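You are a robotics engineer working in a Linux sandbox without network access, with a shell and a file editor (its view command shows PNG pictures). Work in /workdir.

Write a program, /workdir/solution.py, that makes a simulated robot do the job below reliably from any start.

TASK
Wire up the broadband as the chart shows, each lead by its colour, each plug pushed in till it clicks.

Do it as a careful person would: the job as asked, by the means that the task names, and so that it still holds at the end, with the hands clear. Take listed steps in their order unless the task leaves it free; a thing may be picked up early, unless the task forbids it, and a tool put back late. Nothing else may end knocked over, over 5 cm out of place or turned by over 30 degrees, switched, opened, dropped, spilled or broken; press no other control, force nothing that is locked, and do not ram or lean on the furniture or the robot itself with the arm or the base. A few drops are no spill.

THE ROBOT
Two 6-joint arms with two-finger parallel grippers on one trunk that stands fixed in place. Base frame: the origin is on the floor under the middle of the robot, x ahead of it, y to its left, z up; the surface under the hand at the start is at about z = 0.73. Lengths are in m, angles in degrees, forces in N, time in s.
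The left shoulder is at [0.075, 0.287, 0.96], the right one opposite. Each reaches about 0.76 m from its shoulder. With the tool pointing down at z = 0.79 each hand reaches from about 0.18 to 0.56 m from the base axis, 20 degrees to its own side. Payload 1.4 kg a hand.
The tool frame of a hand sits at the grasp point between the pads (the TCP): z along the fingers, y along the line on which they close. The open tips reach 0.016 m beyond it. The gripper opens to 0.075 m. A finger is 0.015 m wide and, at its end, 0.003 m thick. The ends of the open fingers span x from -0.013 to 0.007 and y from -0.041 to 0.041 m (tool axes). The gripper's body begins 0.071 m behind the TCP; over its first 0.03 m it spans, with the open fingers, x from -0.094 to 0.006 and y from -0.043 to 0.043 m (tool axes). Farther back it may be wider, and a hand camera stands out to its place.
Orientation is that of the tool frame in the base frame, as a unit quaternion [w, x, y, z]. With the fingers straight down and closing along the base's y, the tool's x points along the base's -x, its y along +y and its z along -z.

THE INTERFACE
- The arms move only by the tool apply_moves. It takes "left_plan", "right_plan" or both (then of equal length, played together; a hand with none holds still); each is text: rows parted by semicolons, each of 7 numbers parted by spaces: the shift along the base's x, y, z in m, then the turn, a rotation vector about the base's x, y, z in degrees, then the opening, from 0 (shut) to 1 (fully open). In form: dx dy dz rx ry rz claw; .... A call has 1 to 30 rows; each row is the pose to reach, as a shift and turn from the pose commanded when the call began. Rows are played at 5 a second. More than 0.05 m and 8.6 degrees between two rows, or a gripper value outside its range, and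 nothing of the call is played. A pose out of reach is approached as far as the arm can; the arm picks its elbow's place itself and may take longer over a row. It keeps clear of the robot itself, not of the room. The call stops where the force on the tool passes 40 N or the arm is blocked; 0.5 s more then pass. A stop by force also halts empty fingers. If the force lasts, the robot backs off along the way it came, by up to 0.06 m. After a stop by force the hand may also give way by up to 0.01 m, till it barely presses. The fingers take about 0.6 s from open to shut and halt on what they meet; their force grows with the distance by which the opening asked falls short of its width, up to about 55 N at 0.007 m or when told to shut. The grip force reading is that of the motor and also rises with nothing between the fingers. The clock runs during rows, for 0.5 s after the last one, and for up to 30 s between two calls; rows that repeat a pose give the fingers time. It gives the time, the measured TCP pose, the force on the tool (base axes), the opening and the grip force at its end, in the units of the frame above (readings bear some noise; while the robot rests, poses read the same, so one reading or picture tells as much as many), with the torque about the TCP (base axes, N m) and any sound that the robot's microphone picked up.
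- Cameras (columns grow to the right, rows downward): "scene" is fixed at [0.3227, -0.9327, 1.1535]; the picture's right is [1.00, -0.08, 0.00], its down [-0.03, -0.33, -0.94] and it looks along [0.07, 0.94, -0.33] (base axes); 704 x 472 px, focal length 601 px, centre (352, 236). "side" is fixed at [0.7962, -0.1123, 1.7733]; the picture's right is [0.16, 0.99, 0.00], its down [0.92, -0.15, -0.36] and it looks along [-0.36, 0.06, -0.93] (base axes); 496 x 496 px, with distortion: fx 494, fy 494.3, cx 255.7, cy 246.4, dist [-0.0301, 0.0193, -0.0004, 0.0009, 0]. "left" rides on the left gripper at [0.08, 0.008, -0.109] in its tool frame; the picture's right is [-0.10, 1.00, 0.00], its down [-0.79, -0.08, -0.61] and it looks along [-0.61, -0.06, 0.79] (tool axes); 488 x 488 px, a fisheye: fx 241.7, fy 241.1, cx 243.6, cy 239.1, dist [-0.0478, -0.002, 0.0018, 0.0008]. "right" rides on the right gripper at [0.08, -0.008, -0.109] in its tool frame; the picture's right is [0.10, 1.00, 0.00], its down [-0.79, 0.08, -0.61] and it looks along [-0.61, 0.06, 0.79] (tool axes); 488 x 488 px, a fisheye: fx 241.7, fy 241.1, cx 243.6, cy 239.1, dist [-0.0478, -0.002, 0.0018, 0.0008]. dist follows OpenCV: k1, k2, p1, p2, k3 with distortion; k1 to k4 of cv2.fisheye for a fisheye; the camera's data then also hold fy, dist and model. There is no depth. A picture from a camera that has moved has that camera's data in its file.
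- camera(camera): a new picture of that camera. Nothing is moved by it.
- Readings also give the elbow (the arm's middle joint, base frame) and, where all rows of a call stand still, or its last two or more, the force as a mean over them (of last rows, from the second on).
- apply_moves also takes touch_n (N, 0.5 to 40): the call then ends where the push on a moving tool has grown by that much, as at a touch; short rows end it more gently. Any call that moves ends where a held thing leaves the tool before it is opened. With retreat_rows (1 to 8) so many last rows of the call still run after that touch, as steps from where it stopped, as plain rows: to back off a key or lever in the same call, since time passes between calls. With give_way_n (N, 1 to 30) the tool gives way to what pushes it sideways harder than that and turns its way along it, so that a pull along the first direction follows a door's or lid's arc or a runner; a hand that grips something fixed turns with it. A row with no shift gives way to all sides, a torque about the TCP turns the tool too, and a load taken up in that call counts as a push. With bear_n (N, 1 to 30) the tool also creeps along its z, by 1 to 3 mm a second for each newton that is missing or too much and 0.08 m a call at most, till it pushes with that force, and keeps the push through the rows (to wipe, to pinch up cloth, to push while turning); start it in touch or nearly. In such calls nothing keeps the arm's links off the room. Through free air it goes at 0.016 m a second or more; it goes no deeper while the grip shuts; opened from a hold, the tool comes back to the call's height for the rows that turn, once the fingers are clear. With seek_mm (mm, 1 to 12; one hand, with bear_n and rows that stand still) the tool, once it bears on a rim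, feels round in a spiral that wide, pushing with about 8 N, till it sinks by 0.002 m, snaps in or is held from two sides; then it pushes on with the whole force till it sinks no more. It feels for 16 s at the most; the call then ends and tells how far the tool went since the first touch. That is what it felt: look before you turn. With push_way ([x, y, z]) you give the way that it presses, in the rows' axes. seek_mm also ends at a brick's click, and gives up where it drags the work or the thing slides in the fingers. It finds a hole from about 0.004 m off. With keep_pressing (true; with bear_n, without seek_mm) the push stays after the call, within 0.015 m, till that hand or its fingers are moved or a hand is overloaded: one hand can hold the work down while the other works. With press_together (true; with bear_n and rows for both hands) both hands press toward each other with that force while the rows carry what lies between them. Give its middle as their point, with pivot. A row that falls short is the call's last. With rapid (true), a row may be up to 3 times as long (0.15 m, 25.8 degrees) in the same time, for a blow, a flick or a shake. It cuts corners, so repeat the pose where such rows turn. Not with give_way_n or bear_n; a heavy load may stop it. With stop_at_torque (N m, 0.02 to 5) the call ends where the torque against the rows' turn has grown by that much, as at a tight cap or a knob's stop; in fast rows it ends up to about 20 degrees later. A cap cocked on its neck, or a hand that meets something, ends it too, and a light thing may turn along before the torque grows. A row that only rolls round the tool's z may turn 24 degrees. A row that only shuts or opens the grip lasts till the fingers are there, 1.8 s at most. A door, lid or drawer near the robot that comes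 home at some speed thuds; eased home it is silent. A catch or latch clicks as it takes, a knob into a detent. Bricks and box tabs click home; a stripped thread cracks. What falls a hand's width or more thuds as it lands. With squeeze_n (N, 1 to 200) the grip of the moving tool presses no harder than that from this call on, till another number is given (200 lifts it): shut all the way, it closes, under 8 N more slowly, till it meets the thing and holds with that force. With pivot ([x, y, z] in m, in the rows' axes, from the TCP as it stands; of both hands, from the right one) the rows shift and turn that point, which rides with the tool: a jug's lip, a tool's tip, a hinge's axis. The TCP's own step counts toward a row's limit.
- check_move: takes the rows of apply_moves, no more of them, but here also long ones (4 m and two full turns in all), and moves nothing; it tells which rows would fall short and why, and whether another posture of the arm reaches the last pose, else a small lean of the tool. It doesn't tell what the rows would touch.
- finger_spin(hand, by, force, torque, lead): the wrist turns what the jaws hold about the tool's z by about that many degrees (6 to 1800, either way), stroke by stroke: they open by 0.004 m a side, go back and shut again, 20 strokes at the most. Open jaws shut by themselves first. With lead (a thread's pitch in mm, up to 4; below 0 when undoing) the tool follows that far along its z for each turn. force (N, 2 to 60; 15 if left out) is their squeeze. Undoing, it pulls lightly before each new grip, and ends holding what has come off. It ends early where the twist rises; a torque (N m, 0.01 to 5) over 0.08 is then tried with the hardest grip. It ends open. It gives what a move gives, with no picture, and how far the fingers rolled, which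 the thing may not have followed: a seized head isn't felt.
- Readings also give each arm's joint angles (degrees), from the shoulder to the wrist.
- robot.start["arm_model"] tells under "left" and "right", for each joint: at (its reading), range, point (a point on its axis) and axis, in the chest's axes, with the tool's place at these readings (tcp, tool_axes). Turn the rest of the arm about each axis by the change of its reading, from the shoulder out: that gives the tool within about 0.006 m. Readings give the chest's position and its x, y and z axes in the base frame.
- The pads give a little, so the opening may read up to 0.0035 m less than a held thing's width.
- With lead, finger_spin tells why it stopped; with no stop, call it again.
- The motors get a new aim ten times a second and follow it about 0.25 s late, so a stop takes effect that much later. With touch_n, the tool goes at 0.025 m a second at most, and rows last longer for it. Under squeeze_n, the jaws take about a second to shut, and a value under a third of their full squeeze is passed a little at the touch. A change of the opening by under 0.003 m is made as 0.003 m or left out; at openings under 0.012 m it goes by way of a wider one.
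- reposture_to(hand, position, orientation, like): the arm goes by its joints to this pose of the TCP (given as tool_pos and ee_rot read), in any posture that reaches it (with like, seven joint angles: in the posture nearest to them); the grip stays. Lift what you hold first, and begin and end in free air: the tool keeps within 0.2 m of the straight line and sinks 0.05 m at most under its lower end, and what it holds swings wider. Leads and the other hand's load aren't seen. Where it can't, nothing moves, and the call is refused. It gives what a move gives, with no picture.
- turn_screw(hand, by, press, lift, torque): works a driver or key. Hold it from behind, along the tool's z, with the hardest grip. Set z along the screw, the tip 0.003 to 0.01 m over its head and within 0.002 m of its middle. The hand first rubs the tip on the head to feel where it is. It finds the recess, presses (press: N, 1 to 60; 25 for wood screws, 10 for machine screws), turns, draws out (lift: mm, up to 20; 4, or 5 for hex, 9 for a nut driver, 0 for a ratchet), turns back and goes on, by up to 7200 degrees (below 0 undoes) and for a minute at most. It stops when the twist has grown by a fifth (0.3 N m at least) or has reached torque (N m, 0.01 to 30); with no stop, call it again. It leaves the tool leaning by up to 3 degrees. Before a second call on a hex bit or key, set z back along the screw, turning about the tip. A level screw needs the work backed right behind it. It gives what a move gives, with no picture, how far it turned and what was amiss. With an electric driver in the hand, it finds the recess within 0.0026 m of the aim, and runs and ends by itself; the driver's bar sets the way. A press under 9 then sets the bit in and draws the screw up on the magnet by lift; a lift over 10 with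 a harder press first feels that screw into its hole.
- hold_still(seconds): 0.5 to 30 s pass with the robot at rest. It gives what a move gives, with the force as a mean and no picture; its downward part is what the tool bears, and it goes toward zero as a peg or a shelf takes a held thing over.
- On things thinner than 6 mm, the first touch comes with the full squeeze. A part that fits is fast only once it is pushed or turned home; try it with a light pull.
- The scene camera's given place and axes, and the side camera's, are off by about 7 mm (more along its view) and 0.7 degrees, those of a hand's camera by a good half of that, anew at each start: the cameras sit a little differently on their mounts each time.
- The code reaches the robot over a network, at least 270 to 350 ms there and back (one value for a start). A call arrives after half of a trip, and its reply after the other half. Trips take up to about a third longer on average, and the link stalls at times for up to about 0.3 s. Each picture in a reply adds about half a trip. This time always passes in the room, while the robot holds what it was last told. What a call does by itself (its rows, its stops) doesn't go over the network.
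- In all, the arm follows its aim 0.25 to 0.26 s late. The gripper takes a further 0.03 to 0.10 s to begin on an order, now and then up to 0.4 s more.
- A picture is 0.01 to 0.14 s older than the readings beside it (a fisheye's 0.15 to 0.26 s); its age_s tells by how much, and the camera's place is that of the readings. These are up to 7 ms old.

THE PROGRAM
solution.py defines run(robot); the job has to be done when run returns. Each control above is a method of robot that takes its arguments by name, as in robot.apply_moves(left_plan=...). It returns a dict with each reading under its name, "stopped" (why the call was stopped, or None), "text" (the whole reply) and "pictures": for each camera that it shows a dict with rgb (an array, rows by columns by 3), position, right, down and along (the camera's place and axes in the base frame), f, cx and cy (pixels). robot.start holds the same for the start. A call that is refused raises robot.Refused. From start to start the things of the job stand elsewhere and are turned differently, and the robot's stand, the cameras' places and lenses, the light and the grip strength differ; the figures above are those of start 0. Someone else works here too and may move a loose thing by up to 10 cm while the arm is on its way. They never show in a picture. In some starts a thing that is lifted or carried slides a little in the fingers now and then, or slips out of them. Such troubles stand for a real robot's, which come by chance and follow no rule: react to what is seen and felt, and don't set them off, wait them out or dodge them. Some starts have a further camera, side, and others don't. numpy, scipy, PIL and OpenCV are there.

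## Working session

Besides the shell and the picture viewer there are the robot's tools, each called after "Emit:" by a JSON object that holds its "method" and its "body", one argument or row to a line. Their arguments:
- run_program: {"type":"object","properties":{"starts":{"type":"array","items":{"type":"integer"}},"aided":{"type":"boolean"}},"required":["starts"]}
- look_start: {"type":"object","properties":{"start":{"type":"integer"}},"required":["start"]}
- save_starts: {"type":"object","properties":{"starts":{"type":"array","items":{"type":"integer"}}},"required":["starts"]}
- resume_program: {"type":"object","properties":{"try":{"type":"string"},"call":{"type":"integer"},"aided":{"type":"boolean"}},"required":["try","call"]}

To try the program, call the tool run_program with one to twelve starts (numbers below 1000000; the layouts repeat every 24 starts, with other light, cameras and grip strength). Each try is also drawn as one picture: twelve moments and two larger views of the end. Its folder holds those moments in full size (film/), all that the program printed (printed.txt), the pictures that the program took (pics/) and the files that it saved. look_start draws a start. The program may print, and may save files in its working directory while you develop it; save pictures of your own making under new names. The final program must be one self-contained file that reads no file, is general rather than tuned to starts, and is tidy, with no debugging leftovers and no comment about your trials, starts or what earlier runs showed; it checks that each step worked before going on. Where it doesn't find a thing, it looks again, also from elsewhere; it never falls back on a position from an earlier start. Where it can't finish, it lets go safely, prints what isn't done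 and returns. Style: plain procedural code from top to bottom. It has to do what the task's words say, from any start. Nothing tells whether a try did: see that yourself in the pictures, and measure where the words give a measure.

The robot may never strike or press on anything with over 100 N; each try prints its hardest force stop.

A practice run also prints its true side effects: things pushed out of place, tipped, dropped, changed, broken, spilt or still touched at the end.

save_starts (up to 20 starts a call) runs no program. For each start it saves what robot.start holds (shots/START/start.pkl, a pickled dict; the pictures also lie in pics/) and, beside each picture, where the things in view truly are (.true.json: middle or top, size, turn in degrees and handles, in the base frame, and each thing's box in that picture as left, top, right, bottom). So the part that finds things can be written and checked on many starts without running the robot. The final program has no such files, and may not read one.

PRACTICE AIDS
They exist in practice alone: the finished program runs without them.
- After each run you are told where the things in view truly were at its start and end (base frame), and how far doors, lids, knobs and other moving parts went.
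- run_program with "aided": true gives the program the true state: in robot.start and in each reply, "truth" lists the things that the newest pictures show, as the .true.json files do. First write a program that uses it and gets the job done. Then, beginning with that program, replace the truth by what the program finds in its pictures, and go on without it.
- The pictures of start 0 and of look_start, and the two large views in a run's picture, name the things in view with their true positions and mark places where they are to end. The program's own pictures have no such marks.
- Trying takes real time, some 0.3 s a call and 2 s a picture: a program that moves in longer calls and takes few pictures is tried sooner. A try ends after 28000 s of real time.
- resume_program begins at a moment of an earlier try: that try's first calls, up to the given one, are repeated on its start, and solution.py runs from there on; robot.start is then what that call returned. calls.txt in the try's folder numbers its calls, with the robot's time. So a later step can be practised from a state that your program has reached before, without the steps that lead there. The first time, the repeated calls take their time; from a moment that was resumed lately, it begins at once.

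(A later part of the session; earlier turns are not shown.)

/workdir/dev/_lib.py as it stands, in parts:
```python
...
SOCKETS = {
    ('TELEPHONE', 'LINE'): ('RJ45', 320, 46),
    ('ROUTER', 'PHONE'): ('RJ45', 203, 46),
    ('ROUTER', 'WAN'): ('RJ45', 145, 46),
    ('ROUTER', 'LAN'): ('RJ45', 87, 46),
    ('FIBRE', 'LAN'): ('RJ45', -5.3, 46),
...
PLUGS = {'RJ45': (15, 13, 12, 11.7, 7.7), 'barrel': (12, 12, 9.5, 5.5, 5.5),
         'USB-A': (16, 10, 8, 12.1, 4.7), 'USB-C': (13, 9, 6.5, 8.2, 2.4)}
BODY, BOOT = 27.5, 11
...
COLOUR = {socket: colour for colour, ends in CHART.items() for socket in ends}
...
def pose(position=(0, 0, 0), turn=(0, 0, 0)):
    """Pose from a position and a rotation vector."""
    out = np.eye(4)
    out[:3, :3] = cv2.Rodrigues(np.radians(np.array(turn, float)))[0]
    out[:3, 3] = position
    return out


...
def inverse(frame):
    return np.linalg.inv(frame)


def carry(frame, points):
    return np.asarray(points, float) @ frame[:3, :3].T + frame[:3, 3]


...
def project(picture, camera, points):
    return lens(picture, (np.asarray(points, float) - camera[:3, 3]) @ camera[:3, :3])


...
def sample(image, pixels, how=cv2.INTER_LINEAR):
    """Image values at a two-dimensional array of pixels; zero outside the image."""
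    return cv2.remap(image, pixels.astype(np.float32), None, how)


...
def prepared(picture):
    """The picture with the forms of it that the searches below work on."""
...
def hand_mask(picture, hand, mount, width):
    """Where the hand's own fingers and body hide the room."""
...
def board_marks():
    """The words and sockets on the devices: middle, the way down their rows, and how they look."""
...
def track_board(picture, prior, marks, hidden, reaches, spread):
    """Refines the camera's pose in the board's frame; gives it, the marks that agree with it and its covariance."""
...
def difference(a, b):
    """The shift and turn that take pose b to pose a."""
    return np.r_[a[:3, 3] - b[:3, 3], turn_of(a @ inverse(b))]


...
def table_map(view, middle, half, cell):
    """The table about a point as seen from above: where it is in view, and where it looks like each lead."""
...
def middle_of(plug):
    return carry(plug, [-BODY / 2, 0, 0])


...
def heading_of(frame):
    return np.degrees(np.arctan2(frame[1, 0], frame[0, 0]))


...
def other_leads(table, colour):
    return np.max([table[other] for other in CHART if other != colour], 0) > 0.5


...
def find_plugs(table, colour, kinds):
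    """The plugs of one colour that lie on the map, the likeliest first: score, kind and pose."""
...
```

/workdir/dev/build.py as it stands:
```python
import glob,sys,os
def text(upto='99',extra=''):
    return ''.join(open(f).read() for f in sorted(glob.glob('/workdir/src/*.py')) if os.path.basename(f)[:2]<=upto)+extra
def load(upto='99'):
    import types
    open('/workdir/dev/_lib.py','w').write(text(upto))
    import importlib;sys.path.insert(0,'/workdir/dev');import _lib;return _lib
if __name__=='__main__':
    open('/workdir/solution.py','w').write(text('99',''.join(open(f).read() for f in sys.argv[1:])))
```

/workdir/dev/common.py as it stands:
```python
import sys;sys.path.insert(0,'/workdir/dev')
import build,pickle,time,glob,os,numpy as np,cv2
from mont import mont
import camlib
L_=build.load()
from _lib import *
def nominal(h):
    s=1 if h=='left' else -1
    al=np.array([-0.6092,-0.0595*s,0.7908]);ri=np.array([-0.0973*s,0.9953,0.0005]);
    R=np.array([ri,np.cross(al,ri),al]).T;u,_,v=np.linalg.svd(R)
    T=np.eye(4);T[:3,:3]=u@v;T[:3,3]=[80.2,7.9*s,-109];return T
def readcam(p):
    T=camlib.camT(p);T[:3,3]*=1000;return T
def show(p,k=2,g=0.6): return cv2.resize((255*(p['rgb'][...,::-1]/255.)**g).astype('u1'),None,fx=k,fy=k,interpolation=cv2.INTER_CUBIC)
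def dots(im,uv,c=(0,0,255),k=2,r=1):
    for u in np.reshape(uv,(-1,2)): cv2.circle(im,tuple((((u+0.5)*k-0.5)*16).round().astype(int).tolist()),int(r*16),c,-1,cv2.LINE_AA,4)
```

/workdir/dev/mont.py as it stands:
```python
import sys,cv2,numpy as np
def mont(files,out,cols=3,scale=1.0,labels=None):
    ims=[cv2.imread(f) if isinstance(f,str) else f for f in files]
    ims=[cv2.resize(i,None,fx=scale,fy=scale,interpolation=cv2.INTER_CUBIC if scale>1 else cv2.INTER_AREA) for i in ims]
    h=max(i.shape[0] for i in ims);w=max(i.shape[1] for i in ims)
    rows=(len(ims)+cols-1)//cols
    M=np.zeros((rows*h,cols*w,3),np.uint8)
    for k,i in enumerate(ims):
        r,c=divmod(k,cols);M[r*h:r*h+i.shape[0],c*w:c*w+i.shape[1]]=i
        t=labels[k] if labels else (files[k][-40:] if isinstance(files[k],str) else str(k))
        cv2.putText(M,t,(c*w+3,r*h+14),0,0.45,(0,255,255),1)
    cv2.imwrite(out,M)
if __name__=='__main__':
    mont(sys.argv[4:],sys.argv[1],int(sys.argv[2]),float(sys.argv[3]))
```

View /workdir/view/a.png

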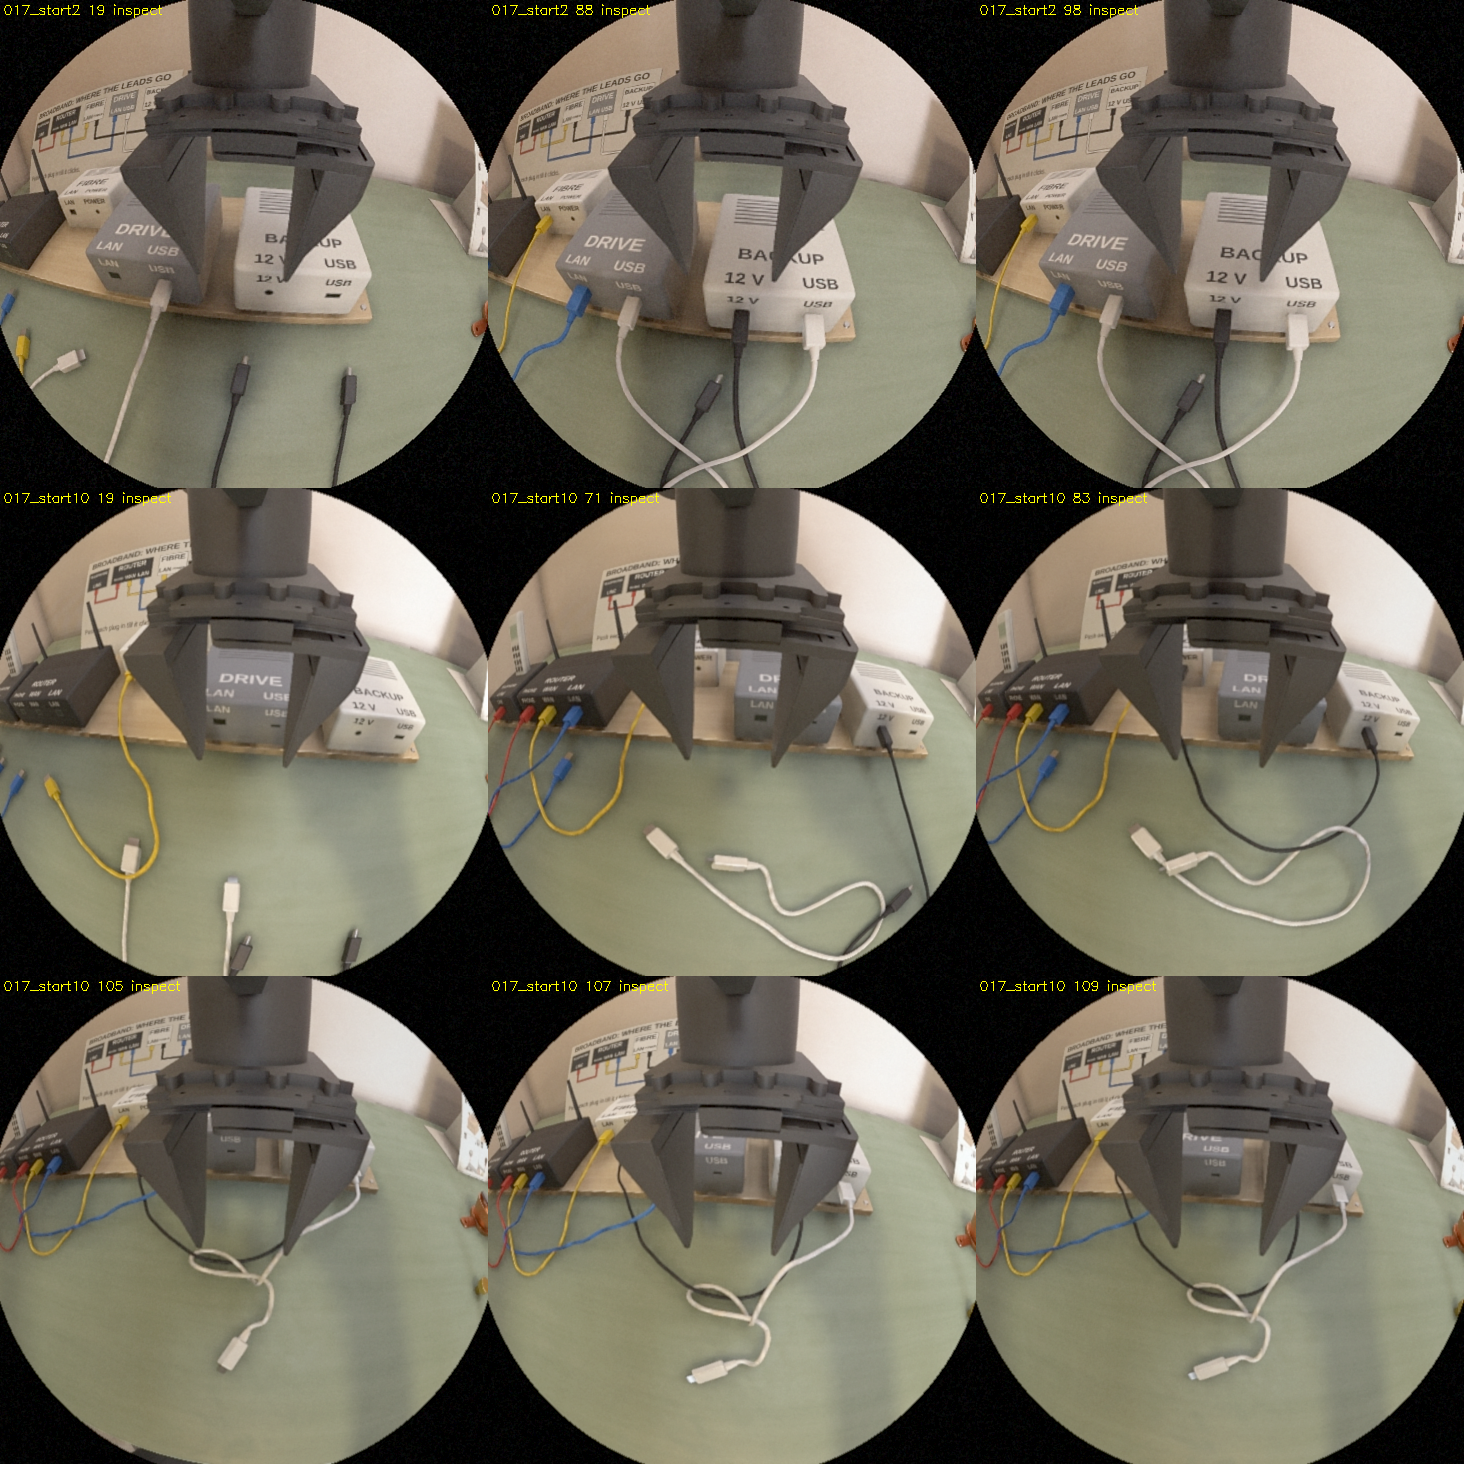

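```bash
cd /workdir/dev && cat > t_map.py <<'E'
from common import *
def view_of(e):
    p=prepared(e['pic']);return dict(picture=p,camera=e['T'],hidden=cv2.dilate(hand_mask(p,e['h'],e['M'],e['w']).astype('u1'),np.ones((5,5)))>0)
if __name__=='__main__':
  ims=[];labs=[]
  for run,I in eval(sys.argv[1]):
    L=pickle.load(open('/workdir/runs/%s/log.pkl'%run,'rb'))
    for i in I:
        e=L[i];v=view_of(e);p=v['picture'];s=e['socket'];c=COLOUR[s];k=SOCKETS[s][0]
        T=table_map(v,middle_of(e['plug']),[150,150],0.7);F=find_plugs(T,c,[k])
        xs,ys=(T['corner'][j]+np.arange(T['seen'].shape[j])*T['cell'] for j in (0,1))
        im=(255*(sample(p['colour'],project(p,e['T'],np.stack(np.broadcast_arrays(xs[:,None],ys[None],7),-1)))/255)**0.7).astype('u1')[...,::-1].copy()
        m=cv2.cvtColor((T[c]*200+55*T['seen']).astype('u1'),cv2.COLOR_GRAY2BGR);m[other_leads(T,c)]=(0,80,0)
        px=lambda q:np.round((np.array(q)[...,:2]-T['corner'])/T['cell'])[...,::-1].astype(np.int32)
        for f in F:
            w=PLUGS[k][0];cv2.polylines(m,[px(carry(f[2],[[-BODY,w/2,0],[0,w/2,0],[8,0,0],[0,-w/2,0],[-BODY,-w/2,0]]))],True,(0,0,255),1)
        print(run,i,c,[('%.2f'%f[0],middle_of(f[2])[:2].round(),round(heading_of(f[2]))) for f in F])
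        ims+=[im[::-1,::-1][90:-90,90:-90].copy(),m[::-1,::-1][90:-90,90:-90].copy()];labs+=['%s#%d'%(run[4:],i),'']
  mont(ims,'/workdir/view/a.png',min(6,len(ims)),1,labs)
E
python t_map.py "[('017_start2',[19,88]),('017_start10',[19,71]),('017_start14',[19]),('017_start13',[90])]"
```

```text
017_start2 19 black [('0.87', array([ -77., -369.]), -7), ('0.33', array([  -9., -211.]), 88), ('0.33', array([  -8., -278.]), -88)]
017_start2 88 black [('0.46', array([ -11., -287.]), -96), ('0.36', array([  -9., -217.]), -102)]
017_start10 19 white [('0.95', array([-178., -177.]), 2), ('0.76', array([-161.,  -77.]), 4)]
017_start10 71 white [('0.87', array([-141., -129.]), 89), ('0.79', array([-130.,  -68.]), 55)]
017_start14 19 black [('0.88', array([ -89., -395.]), -21), ('0.31', array([  -7., -323.]), -90)]
017_start13 90 red [('0.81', array([-161.,  307.]), 31), ('0.57', array([-23., 195.]), 0)]
```

View /workdir/view/a.png

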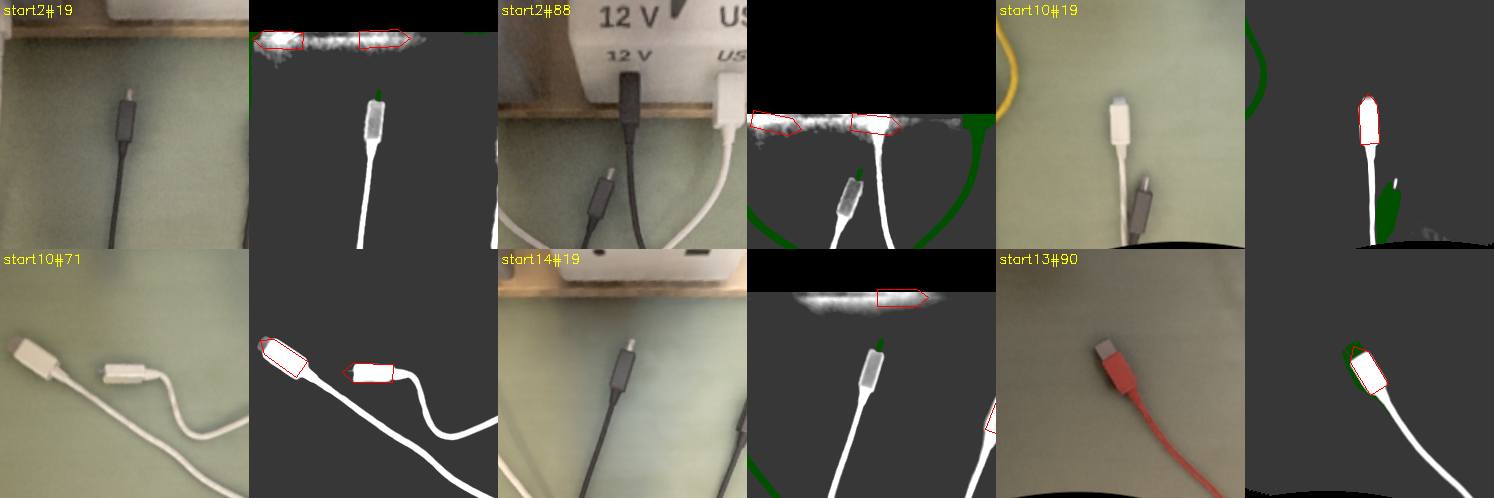

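```bash
cd /workdir && grep -E "LOOK #(1[7-9]|2[0-5]) " runs/017_start10/log.txt | cut -c1-220; echo; grep -E "LOOK #(8[6-9]|9[0-3]) " runs/017_start13/log.txt | cut -c1-220; echo; for s in 2 10 13 14; do grep -E "LOOK" runs/017_start$s/log.txt | awk '{print $5, $8}' | sort | awk '{n[$1]++; if($2<3) a[$1]++; else if($2<6) b[$1]++} END {for(k in n) printf "%s n=%d <3:%d <6:%d; ", k, n[k], a[k], b[k]; print ""}'; done; sed -n '/^\[62 /,/^\[81 /p' runs/017_start10/log.txt | cut -c1-200
```

```text
[53 80s] LOOK #17 push_home left marks 10 tool [64.06 -4.65 54.34] corr [ 0.17  0.05 -0.08 -0.03 -0.02  0.09] sd [0.1  0.18 0.06 0.04 0.06 0.09]
[57 89s] LOOK #18 wire left marks 15 tool [68.88 -0.62 93.27] corr [ 0.71  2.23 -0.12  0.06  0.1   0.14] sd [0.09 0.14 0.06 0.04 0.05 0.06]
[62 99s] LOOK #19 inspect right marks 3 tool [ -86.14 -176.91  110.71] corr [ 2.37  4.03  3.57  0.43  1.25 -0.28] sd [1.05 1.9  1.12 0.23 0.42 0.22]
[64 102s] LOOK #20 set_astride right marks 12 tool [-192.   -182.76   96.87] corr [ 0.84 -4.44 -0.08 -0.68 -1.43  0.23] sd [0.38 0.5  0.7  0.04 0.16 0.09]
[72 115s] LOOK #21 push_home right marks 15 tool [ -56.85 -202.33   63.41] corr [-3.01 -0.21 -2.88  0.02  0.38  0.07] sd [0.14 0.18 0.23 0.04 0.11 0.05]
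[75 119s] LOOK #22 push_home right marks 13 tool [ -46.86 -206.53   50.58] corr [-0.1  -1.28  0.45  0.02  0.08  0.04] sd [0.15 0.17 0.18 0.03 0.1  0.06]
[77 121s] LOOK #23 push_home right marks 13 tool [ -46.55 -204.83   49.42] corr [-0.64 -0.4  -0.96 -0.12  0.18  0.05] sd [0.15 0.18 0.19 0.03 0.1  0.06]
[79 123s] LOOK #24 push_home right marks 12 tool [ -46.66 -203.93   45.3 ] corr [-0.93  2.06  0.55 -0.02  0.03  0.27] sd [0.15 0.17 0.19 0.03 0.1  0.06]
[86 142s] LOOK #25 push_home right marks 14 tool [ -56.08 -202.79   58.93] corr [ 1.61 -0.57  0.21 -0.09 -0.26 -0.45] sd [0.15 0.2  0.23 0.04 0.11 0.05]

[305 463s] LOOK #86 inspect left marks 14 tool [-77.05 337.1  114.48] corr [-0.49 -1.15 -3.14 -0.37  0.36 -0.58] sd [0.57 0.26 0.47 0.1  0.18 0.08]
[307 467s] LOOK #87 set_astride left marks 9 tool [-168.38  329.8    95.62] corr [ 1.31  3.01  2.46 -0.03 -0.38  0.23] sd [0.55 1.01 0.76 0.13 0.19 0.23]
[316 480s] LOOK #88 inspect left marks 14 tool [-69.38 309.01 118.07] corr [ 4.69 -3.23  2.6   0.02 -0.85 -0.05] sd [0.49 0.29 0.41 0.09 0.18 0.08]
[318 484s] LOOK #89 set_astride left marks 7 tool [-165.71  311.59   93.43] corr [-4.01  2.55 -2.73  0.18  0.87  0.09] sd [0.92 0.93 0.91 0.16 0.19 0.23]
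[327 497s] LOOK #90 inspect left marks 0 tool [-72.11 294.78 109.4 ] corr [ 0.  0.  0. -0.  0.  0.] sd [1.4  1.36 1.39 0.2  0.41 0.23]
[329 502s] LOOK #91 set_astride left marks 7 tool [-169.25  301.92  101.45] corr [-1.63 -0.21  0.38  0.14 -0.   -0.  ] sd [0.64 0.88 0.73 0.09 0.18 0.18]
[337 514s] LOOK #92 inspect left marks 15 tool [-88.6  303.51 113.78] corr [-0.1  -1.29 -2.17 -0.07  0.23 -0.1 ] sd [0.54 0.33 0.47 0.1  0.19 0.08]
[339 518s] LOOK #93 set_astride left marks 7 tool [-163.53  280.26   98.17] corr [ 0.93  1.59  2.19  0.03 -0.22  0.37] sd [0.58 0.79 0.73 0.12 0.18 0.18]

survey n=8 <3:0 <6:0; push_home n=39 <3:0 <6:0; inspect n=29 <3:0 <6:0; wire n=9 <3:0 <6:0; set_astride n=14 <3:1 <6:0; 
survey n=4 <3:0 <6:0; push_home n=43 <3:1 <6:6; inspect n=31 <3:1 <6:6; wire n=9 <3:0 <6:0; set_astride n=26 <3:8 <6:2; 
survey n=4 <3:0 <6:0; push_home n=40 <3:0 <6:0; inspect n=20 <3:1 <6:2; wire n=10 <3:0 <6:0; set_astride n=19 <3:3 <6:3; 
survey n=8 <3:0 <6:0; push_home n=40 <3:0 <6:0; inspect n=22 <3:0 <6:0; wire n=10 <3:0 <6:0; set_astride n=20 <3:0 <6:2; 
[62 99s] LOOK #19 inspect right marks 3 tool [ -86.14 -176.91  110.71] corr [ 2.37  4.03  3.57  0.43  1.25 -0.28] sd [1.05 1.9  1.12 0.23 0.42 0.22]
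[62 99s] INSPECT #19 right True [-178. -177.] 2 true-est nose [16.07 -0.41 -0.5 ] pitch/yaw [0. 1.]
[63 102s]   mv set_astride r 8 [-96.41  -1.77 -14.99   1.15 -38.77   3.57] short [ 6.09  1.43  3.01 -0.28 -0.11 -0.72] F [-2.7 -3.2 -0.9] w 28.5/29 g0  
[64 102s] LOOK #20 set_astride right marks 12 tool [-192.   -182.76   96.87] corr [ 0.84 -4.44 -0.08 -0.68 -1.43  0.23] sd [0.38 0.5  0.7  0.04 0.16 0.09]
[65 105s]   mv set_astride r 4 [  4.98   5.64 -56.07   0.63   1.3   -1.07] short [-3.52 -5.36 -4.47 -0.39  0.69 -0.05] F [-1.   0.5  1.8] w 28.5/29 g0  
[66 106s]   mv set_astride r 3 [ -3.6   -5.42 -20.64  -0.38   0.69  -0.04] short [-1.7  -0.62 -2.14 -0.33  0.46  0.58] F [0.4 0.4 0.3] w 28.5/29 g0  
[67 108s]   mv set_astride r 2 [ -1.76  -0.66 -12.75  -0.32   0.46   0.58] short [-0.56 -0.26 -4.05 -0.26  0.23  0.  ] F [-2.4 -0.8  7.6] w 28.5/29 g0  
[68 109s]   mv set_grip r 2 [0. 0. 0. 0. 0. 0.] short [-1.1  -1.2  -0.5  -0.16  0.24 -0.29] F [-1.3 -0.2  2.7] w 11.5/0 g50  
[68 109s] GRIP right opening 29 width 11.5 pitch 36 off [1.6  1.38 3.19]
[69 111s]   mv rise r 6 [ 0.31  0.23 81.28  0.    0.   -0.  ] short [ 3.71  2.63 10.58  0.85 -0.96 -0.32] F [ 0.3 -0.7 -0.8] w 11.5/0 g50  
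[70 113s]   mv push_home r 7 [128.89 -22.45  12.09   0.33  19.63  -3.2 ] short [-0.41 -0.45 -4.91  0.08  0.16  0.65] F [-3.5 -0.7  0.2] w 11.5/0 g50  
[71 115s]   mv push_home r 4 [ -0.55  -0.5  -41.81   0.2    0.16   0.62] short [-2.25 -1.1  -2.91 -0.22  0.73  0.21] F [0.  0.9 0.7] w 11.5/0 g50  
[72 115s] LOOK #21 push_home right marks 15 tool [ -56.85 -202.33   63.41] corr [-3.01 -0.21 -2.88  0.02  0.38  0.07] sd [0.14 0.18 0.23 0.04 0.11 0.05]
[72 115s] HELD #21 score 6.0 fit (3.0 5.6 1) true (18.8 1.0 -1)
[73 118s]   mv push_home r 5 [ 12.16  -0.54 -13.32  -0.18 -20.67   0.52] short [ 3.16  2.66  6.58 -0.14 -1.32 -0.15] F [ 1.3  0.2 -1.4] w 11.5/0 g50  
[74 119s]   mv push_home r 2 [ 9.08  2.76  6.53 -0.09 -1.31 -0.17] short [ 6.58  2.16  3.43  0.53 -1.2  -0.23] F [-3.1 -0.9  0.2] w 11.5/0 g50  
[75 119s] LOOK #22 push_home right marks 13 tool [ -46.86 -206.53   50.58] corr [-0.1  -1.28  0.45  0.02  0.08  0.04] sd [0.15 0.17 0.18 0.03 0.1  0.06]
[76 121s]   mv push_home r 2 [10.62  3.5   2.95  0.51 -1.28 -0.25] short [ 9.82  1.5   2.85  0.95 -2.34 -0.45] F [ 2.7  1.8 -0.9] w 11.5/0 g50  
[77 121s] LOOK #23 push_home right marks 13 tool [ -46.55 -204.83   49.42] corr [-0.64 -0.4  -0.96 -0.12  0.18  0.05] sd [0.15 0.18 0.19 0.03 0.1  0.06]
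[78 123s]   mv push_home r 2 [12.94  1.97  3.76  1.08 -2.52 -0.51] short [12.14  3.07  8.36  0.98 -3.01 -0.16] F [-8.9 -1.9  0.8] w 11.5/0 g50  
[79 123s] LOOK #24 push_home right marks 12 tool [ -46.66 -203.93   45.3 ] corr [-0.93  2.06  0.55 -0.02  0.03  0.27] sd [0.15 0.17 0.19 0.03 0.1  0.06]
[80 127s]   mv press r 21 [22.24  1.01 10.09 -0.    0.   -0.  ] short [ 9.44  1.11 21.59  1.75 -4.15 -1.28] F [-6.  -2.7  2.4] w 12.2/0 g50  ['stopped in row 14 (right hand): the force on the tool pas
[81 129s]   mv press r 5 [0. 0. 0. 0. 0. 0.] short [-7.4  -2.4  -2.3  -0.54  1.88  0.02] F [-2.7 -1.3  2. ] w 12.2/0 g50  
```

```bash
cd /workdir/dev && cat > t_lock.py <<'E'
from common import *
marks=board_marks()
for run in sys.argv[1:]:
    L=pickle.load(open('/workdir/runs/%s/log.pkl'%run,'rb'))
    for i,e in enumerate(L):
        if 'n' not in e or e['n']>=8: continue
        p=prepared(e['pic']);hid=hand_mask(p,e['h'],e['M'],e['w']);best=[]
        t0=time.time()
        tool=e['T']@inverse(e['M'])
        for d in (0,-3,3,-6,6):
            pr=tool@pose((0,0,-190))@pose(turn=(0,d,0))@pose((0,0,190))@e['M']
            c,n,_=track_board(p,pr,marks,hid,(12,6,3,2),[10,10,10,3,3,3]);best.append((n,d,c))
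        n,d,c=max(best,key=lambda b:b[0])
        print(run[4:],i,e['tag'],e['h'][0],'n',e['n'],'->',[b[0] for b in best],'pitch %.0f'%np.degrees(np.arccos(-tool[2,2])),np.round(difference(c@inverse(e['M']),tool),1),'age',e['pic'].get('age_s'),'%.1fs'%(time.time()-t0))
E
python t_lock.py 017_start10 017_start13 017_start14 017_start2
```

```text
start10 14 push_home l n 1 -> [24, 2, 24, 3, 4] pitch 21 [-4.6  0.6 -6.3  0.5  1.9  0.3] age 0.183 1.3s
start10 19 inspect r n 3 -> [5, 21, 1, 21, 2] pitch 2 [10.1 -0.9  3.7  0.3 -4.1  0.1] age 0.196 1.2s
start10 44 set_astride l n 6 -> [6, 6, 6, 0, 0] pitch 14 [ 0. -0.  0.  0. -0.  0.] age 0.173 0.6s
start10 50 push_home l n 7 -> [7, 7, 7, 0, 0] pitch 36 [-0.  0.  0. -0.  0. -0.] age 0.155 1.0s
start10 55 set_astride l n 5 -> [5, 5, 5, 0, 0] pitch 35 [-0.1 -0.  -0.   0.  -0.   0. ] age 0.157 0.5s
start10 57 push_home l n 5 -> [5, 5, 4, 0, 2] pitch 36 [ 0. -0.  0. -0.  0. -0.] age 0.168 0.9s
start10 58 push_home l n 5 -> [5, 6, 1, 0, 2] pitch 36 [ 0. -0. -0. -0. -0.  0.] age 0.165 0.9s
start10 59 push_home l n 4 -> [4, 4, 1, 0, 1] pitch 36 [ 0. -0. -0. -0.  0. -0.] age 0.188 0.9s
start10 61 inspect r n 4 -> [4, 4, 2, 1, 2] pitch 0 [-0.7  0.4  0.5 -0.1 -0.  -0.1] age 0.205 0.6s
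start10 74 inspect r n 4 -> [4, 4, 3, 2, 0] pitch 0 [-0.1  0.1  0.4 -0.   0.1 -0. ] age 0.206 0.7s
start10 79 push_home l n 5 -> [5, 5, 5, 0, 1] pitch 49 [ 0.  0.  0. -0. -0. -0.] age 0.17 0.5s
start10 80 push_home l n 5 -> [5, 5, 5, 0, 1] pitch 48 [ 0.  0. -0.  0.  0. -0.] age 0.183 0.5s
start10 81 push_home l n 5 -> [5, 5, 5, 0, 1] pitch 48 [-0. -0.  0.  0. -0.  0.] age 0.173 0.5s
start10 84 set_astride r n 2 -> [2, 0, 2, 0, 2] pitch 14 [-0.7 -1.4 -0.3 -0.4  0.4  0.1] age 0.22 0.5s
start10 87 set_astride r n 5 -> [5, 5, 4, 0, 0] pitch 35 [ 0.1 -0.1 -0.1  0.  -0.   0. ] age 0.196 0.7s
start10 105 inspect r n 2 -> [2, 2, 2, 0, 1] pitch 1 [-1.1  0.1 -1.2  0.   0.   0.1] age 0.205 0.6s
start10 106 set_astride l n 7 -> [7, 5, 7, 3, 0] pitch 28 [ 0.  -0.  -0.3 -0.  -0.1  0. ] age 0.175 0.8s
start10 107 inspect r n 4 -> [4, 4, 4, 0, 1] pitch 0 [-0. -0.  0. -0. -0. -0.] age 0.197 0.7s
start10 108 set_astride r n 1 -> [1, 0, 1, 0, 0] pitch 35 [-10.  -12.9  12.1  -0.6   1.3  -0.1] age 0.211 0.4s
start10 109 inspect r n 6 -> [6, 6, 6, 1, 1] pitch 0 [-0.  0.  0. -0.  0. -0.] age 0.216 0.7s
start10 110 set_astride r n 1 -> [1, 0, 1, 0, 0] pitch 36 [ -1.6 -25.7 -11.9   0.5  -2.1   1.4] age 0.19 0.3s
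start10 111 inspect r n 5 -> [5, 5, 5, 2, 2] pitch 0 [ 0. -0.  0.  0.  0.  0.] age 0.205 0.7s
start10 112 set_astride r n 0 -> [0, 0, 0, 0, 0] pitch 36 [ -9.5 -12.9  -7.    0.1  -1.2  -0.2] age 0.215 0.3s
start10 113 inspect r n 5 -> [5, 5, 5, 1, 1] pitch 0 [-0.  0. -0. -0. -0. -0.] age 0.19 0.7s
start10 114 set_astride r n 0 -> [0, 0, 0, 0, 1] pitch 32 [  7.8 -16.8  -3.7  -2.3  -2.    4.5] age 0.217 0.3s
start10 115 inspect r n 6 -> [6, 6, 6, 1, 1] pitch 0 [ 0.   0.   0.1  0.   0.  -0. ] age 0.206 0.8s
start10 116 set_astride r n 0 -> [0, 0, 0, 0, 1] pitch 32 [  1.2 -11.5 -14.8  -4.9  -4.4   1.2] age 0.206 0.3s
start10 117 inspect r n 6 -> [6, 6, 6, 1, 1] pitch 0 [-0.  0.  0.  0. -0. -0.] age 0.211 0.8s
start10 118 set_astride r n 0 -> [0, 0, 0, 0, 1] pitch 33 [  4.3 -11.   -1.4  -4.1  -2.2   2.4] age 0.218 0.3s
start10 119 inspect r n 6 -> [6, 6, 6, 1, 2] pitch 0 [-0.   0.  -0.1 -0.  -0.  -0. ] age 0.207 0.8s
start10 120 set_astride r n 1 -> [1, 0, 1, 0, 0] pitch 33 [-10.3 -17.8  11.8  -0.8   0.6   0.2] age 0.197 0.3s
start13 30 push_home r n 7 -> [7, 7, 0, 0, 0] pitch 36 [ 0. -0. -0.  0. -0.  0.] age 0.198 0.7s
start13 31 push_home r n 6 -> [6, 6, 1, 0, 1] pitch 36 [ 0.  0. -0. -0.  0.  0.] age 0.199 0.6s
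start13 34 set_astride r n 7 -> [7, 7, 7, 1, 2] pitch 36 [ 0. -0. -0.  0. -0.  0.] age 0.198 0.5s
start13 45 push_home r n 7 -> [7, 7, 7, 0, 2] pitch 36 [ 0. -0. -0.  0. -0.  0.] age 0.179 0.9s
start13 52 push_home r n 7 -> [7, 5, 7, 0, 2] pitch 36 [ 0. -0.  0. -0.  0.  0.] age 0.209 1.2s
start13 62 inspect l n 7 -> [7, 7, 7, 0, 0] pitch 0 [ 0.1  0.1 -0.2 -0.  -0.  -0. ] age 0.237 0.8s
start13 63 set_astride l n 0 -> [0, 0, 0, 1, 0] pitch 14 [28.9 -8.  10.5  1.6 -6.8 -0.9] age 0.218 0.4s
start13 64 inspect l n 5 -> [5, 5, 5, 0, 0] pitch 1 [-0.1 -0.  -0.2  0.  -0.1  0. ] age 0.217 0.7s
start13 65 set_astride l n 3 -> [2, 3, 2, 1, 0] pitch 13 [ 0.1 -0.1  0.   0.   0.   0. ] age 0.245 0.4s
start13 66 inspect l n 5 -> [5, 5, 5, 1, 1] pitch 1 [ 0.   0.  -0.1 -0.  -0.  -0. ] age 0.233 0.7s
start13 67 set_astride l n 2 -> [2, 2, 2, 0, 0] pitch 13 [-6.2  5.7 -3.1  0.5 -0.7 -1.1] age 0.221 0.4s
start13 69 set_astride l n 5 -> [5, 4, 5, 1, 0] pitch 35 [ 0.  -0.1  0.3  0.   0.1  0. ] age 0.243 0.6s
start13 76 set_astride l n 2 -> [2, 4, 3, 1, 0] pitch 14 [12.7 -3.5 21.3 -1.1  5.2  0.6] age 0.241 0.9s
start13 89 set_astride l n 7 -> [7, 7, 7, 0, 3] pitch 13 [-0.3 -0.   0.2  0.   0.   0. ] age 0.224 0.8s
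start13 90 inspect l n 0 -> [1, 15, 3, 15, 0] pitch 1 [13.5 -4.5 10.7 -0.5 -3.4 -0.1] age 0.23 1.2s
start13 91 set_astride l n 7 -> [7, 7, 7, 0, 1] pitch 37 [-0.1 -0.1 -0.   0.  -0.   0. ] age 0.229 0.7s
start13 93 set_astride l n 7 -> [7, 7, 7, 0, 2] pitch 14 [ 0.   0.   0.1  0.   0.  -0. ] age 0.239 0.9s
start13 95 set_astride l n 4 -> [4, 4, 4, 0, 0] pitch 36 [ 0.  -0.1  0.3  0.   0.1  0. ] age 0.244 0.5s
start13 97 push_home l n 6 -> [6, 5, 1, 0, 0] pitch 36 [-0. -0. -0. -0. -0.  0.] age 0.219 0.9s
start13 99 push_home l n 6 -> [5, 5, 1, 0, 1] pitch 36 [-0. -0. -0.  0. -0.  0.] age 0.246 0.9s
start14 32 set_astride l n 4 -> [4, 4, 4, 0, 1] pitch 27 [ 0. -0. -0.  0. -0. -0.] age 0.196 0.5s
start14 34 set_astride l n 6 -> [6, 6, 6, 0, 1] pitch 28 [ 0.  0. -0. -0. -0. -0.] age 0.203 0.5s
start14 38 set_astride l n 4 -> [4, 4, 4, 0, 1] pitch 36 [-0. -0.  0.  0. -0.  0.] age 0.185 0.5s
start14 84 push_home r n 7 -> [7, 1, 2, 0, 0] pitch 43 [-0.  0.  0.  0. -0.  0.] age 0.191 0.7s
start14 105 push_home r n 7 -> [7, 7, 7, 0, 2] pitch 36 [ 0. -0. -0.  0. -0.  0.] age 0.193 0.7s
start14 106 push_home r n 7 -> [7, 7, 7, 0, 1] pitch 36 [-0.  0. -0. -0.  0. -0.] age 0.178 0.7s
start2 32 set_astride r n 7 -> [7, 3, 4, 2, 0] pitch 35 [ 0.  -0.1  0.1  0.   0.   0. ] age 0.154 0.7s
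start2 73 inspect l n 7 -> [7, 7, 7, 2, 2] pitch 1 [-0.  -0.1  0.   0.  -0.   0. ] age 0.207 0.9s
start2 74 set_astride l n 2 -> [2, 2, 2, 0, 0] pitch 36 [-1.9  1.4  1.2  0.  -0.1 -0.2] age 0.203 0.4s
start2 76 push_home l n 7 -> [7, 7, 1, 0, 0] pitch 36 [-0.  0.  0. -0.  0. -0.] age 0.199 1.1s
start2 78 push_home l n 7 -> [7, 6, 1, 2, 1] pitch 36 [-0. -0. -0.  0. -0.  0.] age 0.188 0.9s
```

```bash
cd /workdir && for s in 10 13; do grep -B4 -E "LOOK #(19|90|14) " runs/017_start$s/log.txt | cut -c1-190; done; for s in 2 10 13 14; do echo "== $s"; grep -E "LOOK.*inspect" runs/017_start$s/log.txt | sed -E 's/.*corr \[([^]]*)\].*/\1/' | awk '{printf "%.1f ", $5} END {print ""}'; done
```

```text
[42 67s]   mv rise l 6 [-0.11  0.09 82.23 -0.    0.    0.  ] short [ 2.59 -3.21  9.93 -0.67 -0.87 -0.06] F [-0.2  0.1 -1.3] w 14.1/0 g50  
[43 69s]   mv push_home l 6 [ 33.78  30.43   9.38  -4.71  19.77 -22.04] short [-0.02  1.53 -4.52  0.45  0.56 -0.49] F [-5.5  3.3 -0.1] w 14.1/0 g50  
[44 70s]   mv push_home l 5 [78.37  0.5  -4.92  0.42  0.55 -0.53] short [40.37  0.1   5.58 -0.25 -0.74  0.04] F [ 4.  -1.4 -1.1] w 14.1/0 g50  
[45 72s]   mv push_home l 5 [ 40.37   0.11 -34.48  -0.26  -0.74   0.05] short [ 30.27   2.71 -44.28   0.79   1.71   0.01] F [-2.3  0.4  2.4] w 14.1/0 g50  
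[46 72s] LOOK #14 push_home left marks 1 tool [  8.11  -8.31 103.84] corr [ 0.  0.  0.  0.  0. -0.] sd [0.48 0.65 0.51 0.1  0.27 0.13]
--
[58 92s]   mv rise l 4 [-0.15  0.07 56.73  0.   -0.    0.  ] short [ 1.35 -0.73  4.43 -0.29 -0.73  0.13] F [-2.6  1.6 -0.5] w 26.9/27 g0  
[59 94s]   mv rise l 5 [-92.4    1.16  -0.28   0.02  -0.11  -0.02] short [ 0.2   1.56 -4.28 -0.3   0.51 -0.13] F [ 3.3 -2.3 -0.7] w 26.9/27 g0  
[60 96s]   mv park l 10 [-193.5   369.59   69.84   -1.     25.16    0.21] short [-1.9   0.49 -3.16 -0.23  0.72 -0.63] F [-0.9 -0.8  0.4] w 26.9/27 g0  
[61 99s]   mv inspect r 7 [ 128.92  188.78 -106.82   -2.09   14.36   -0.28] short [-1.38  3.58  2.48  0.88 -1.09 -0.07] F [8.4 3.3 1.4] w 49.6/50 g0  
[62 99s] LOOK #19 inspect right marks 3 tool [ -86.14 -176.91  110.71] corr [ 2.37  4.03  3.57  0.43  1.25 -0.28] sd [1.05 1.9  1.12 0.23 0.42 0.22]
--
[338 582s]   mv push_home r 5 [ 10.55  -3.57 -14.91  -0.87 -19.5    0.38] short [ 2.55  1.23  4.29  0.04 -0.78  0.4 ] F [ 5.9  0.6 -3.2] w 15.0/0 g50  
[339 584s]   mv push_home r 2 [ 8.5   1.29  4.29 -0.03 -0.77  0.4 ] short [-1.6  -0.01 -2.61  0.21  0.78 -0.04] F [ 0.5 -1.1  0.6] w 15.0/0 g51  
[340 584s] LOOK #89 push_home right marks 8 tool [ -39.46 -349.34   60.51] corr [-0.52 -1.34  0.46  0.05  0.24 -0.01] sd [0.42 0.22 0.23 0.05 0.13 0.12]
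[341 586s]   mv push_home r 2 [ 2.92  1.35 -3.12  0.15  0.53 -0.02] short [ 0.22 -0.45 -0.22  0.12 -0.3   0.1 ] F [-0.6 -0.8  1.4] w 15.0/0 g50  
[342 586s] LOOK #90 push_home right marks 9 tool [ -36.77 -348.22   57.51] corr [-0.14 -0.71  0.04 -0.13 -0.06  0.11] sd [0.4  0.23 0.23 0.05 0.12 0.12]
[41 61s]   mv rise r 6 [-0.14 -0.07 82.47 -0.    0.   -0.  ] short [ 1.46  1.93  7.87  0.31 -0.53  0.05] F [ 0.7 -0.5 -1.3] w 14.1/0 g59  
[42 63s]   mv push_home r 6 [ 39.2   33.95   9.23  -3.81  19.14 -20.28] short [-1.4   1.15 -5.07 -0.25  0.72  0.27] F [-8.8 -5.  -1.7] w 14.1/0 g59  
[43 64s]   mv push_home r 5 [76.94  0.74 -5.61  0.01  0.78  0.29] short [39.44 -1.66 -5.61  0.05  0.55 -0.05] F [0.8 0.7 0.4] w 14.1/0 g59  
[44 65s]   mv push_home r 6 [ 39.44  -1.5  -45.64   0.06   0.56  -0.05] short [ 41.14  -0.1  -39.44   0.28  -0.14  -0.02] F [-1.2 -0.2 -0.8] w 14.1/0 g59  
[45 65s] LOOK #14 push_home right marks 21 tool [-2.19 -2.71 98.68] corr [ 0.27  2.67 -0.22 -0.2  -0.27  0.1 ] sd [0.11 0.18 0.1  0.04 0.07 0.04]
--
[56 82s] ORDER 12.2 whiL blaL blaR whiR bluR bluL redR yelL redL
[56 82s] ==== WIRE white ('DRIVE', 'USB') [ -65. -246.] -12
[57 84s]   mv rise r 5 [-91.36   0.23  -0.26  -0.06  -0.01  -0.  ] short [ 2.94 -1.97  0.14  0.23 -0.37 -0.15] F [ 3.5  1.  -1.4] w 27.0/27 g0  
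[58 86s]   mv inspect r 7 [   6.11 -235.25   16.93    0.89   29.5     0.27] short [-1.09  2.55 -3.47 -0.01  0.58  0.52] F [ 9.6 -1.2 -0.8] w 50.0/50 g0  
[59 86s] LOOK #19 inspect right marks 18 tool [ -18.89 -245.54  114.09] corr [ 0.33  2.93  0.58  0.32 -0.2   0.04] sd [0.19 0.17 0.17 0.06 0.11 0.04]
--
[325 495s] ==== RESULT red ('TELEPHONE', 'LINE') shifted
[325 495s] ORDER 0.0 redL
[325 495s] ==== WIRE red ('TELEPHONE', 'LINE') [-140.  295.] 25
[326 497s]   mv inspect l 6 [ 93.83   3.26  19.27  -5.97  16.06 -24.01] short [ 2.03  0.06  0.27  0.15 -0.89  0.23] F [ 9.7 -2.2  0.4] w 49.5/50 g0  
[327 497s] LOOK #90 inspect left marks 0 tool [-72.11 294.78 109.4 ] corr [ 0.  0.  0. -0.  0.  0.] sd [1.4  1.36 1.39 0.2  0.41 0.23]
== 2
-0.1 -0.1 -0.1 -0.4 -0.2 -0.2 0.1 0.3 -0.5 -0.0 -0.3 -0.2 -0.6 -0.1 0.1 -0.0 0.0 -0.1 0.1 0.0 -0.0 0.0 -0.0 0.0 -0.1 0.0 0.3 -0.4 -0.5 
== 10
-0.2 1.2 -0.3 -0.2 -0.2 0.2 0.2 -0.1 -0.2 0.2 -0.2 0.1 -0.6 0.1 -0.7 0.2 0.0 0.1 -0.4 0.1 -0.1 -0.1 -0.8 -0.0 0.3 0.2 -0.1 -0.1 0.2 -0.1 -0.1 
== 13
0.3 -0.2 -0.2 -0.3 -0.3 -0.3 -0.4 0.0 0.1 -0.1 -0.0 0.0 -0.3 0.1 -0.2 0.4 -0.8 0.0 0.2 0.1 
== 14
0.1 -0.1 -0.1 -0.1 0.3 0.3 0.2 0.1 -0.2 -0.2 -0.3 -0.6 -0.3 -0.5 -0.0 0.2 0.2 0.1 -0.1 0.0 0.0 0.1 
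```

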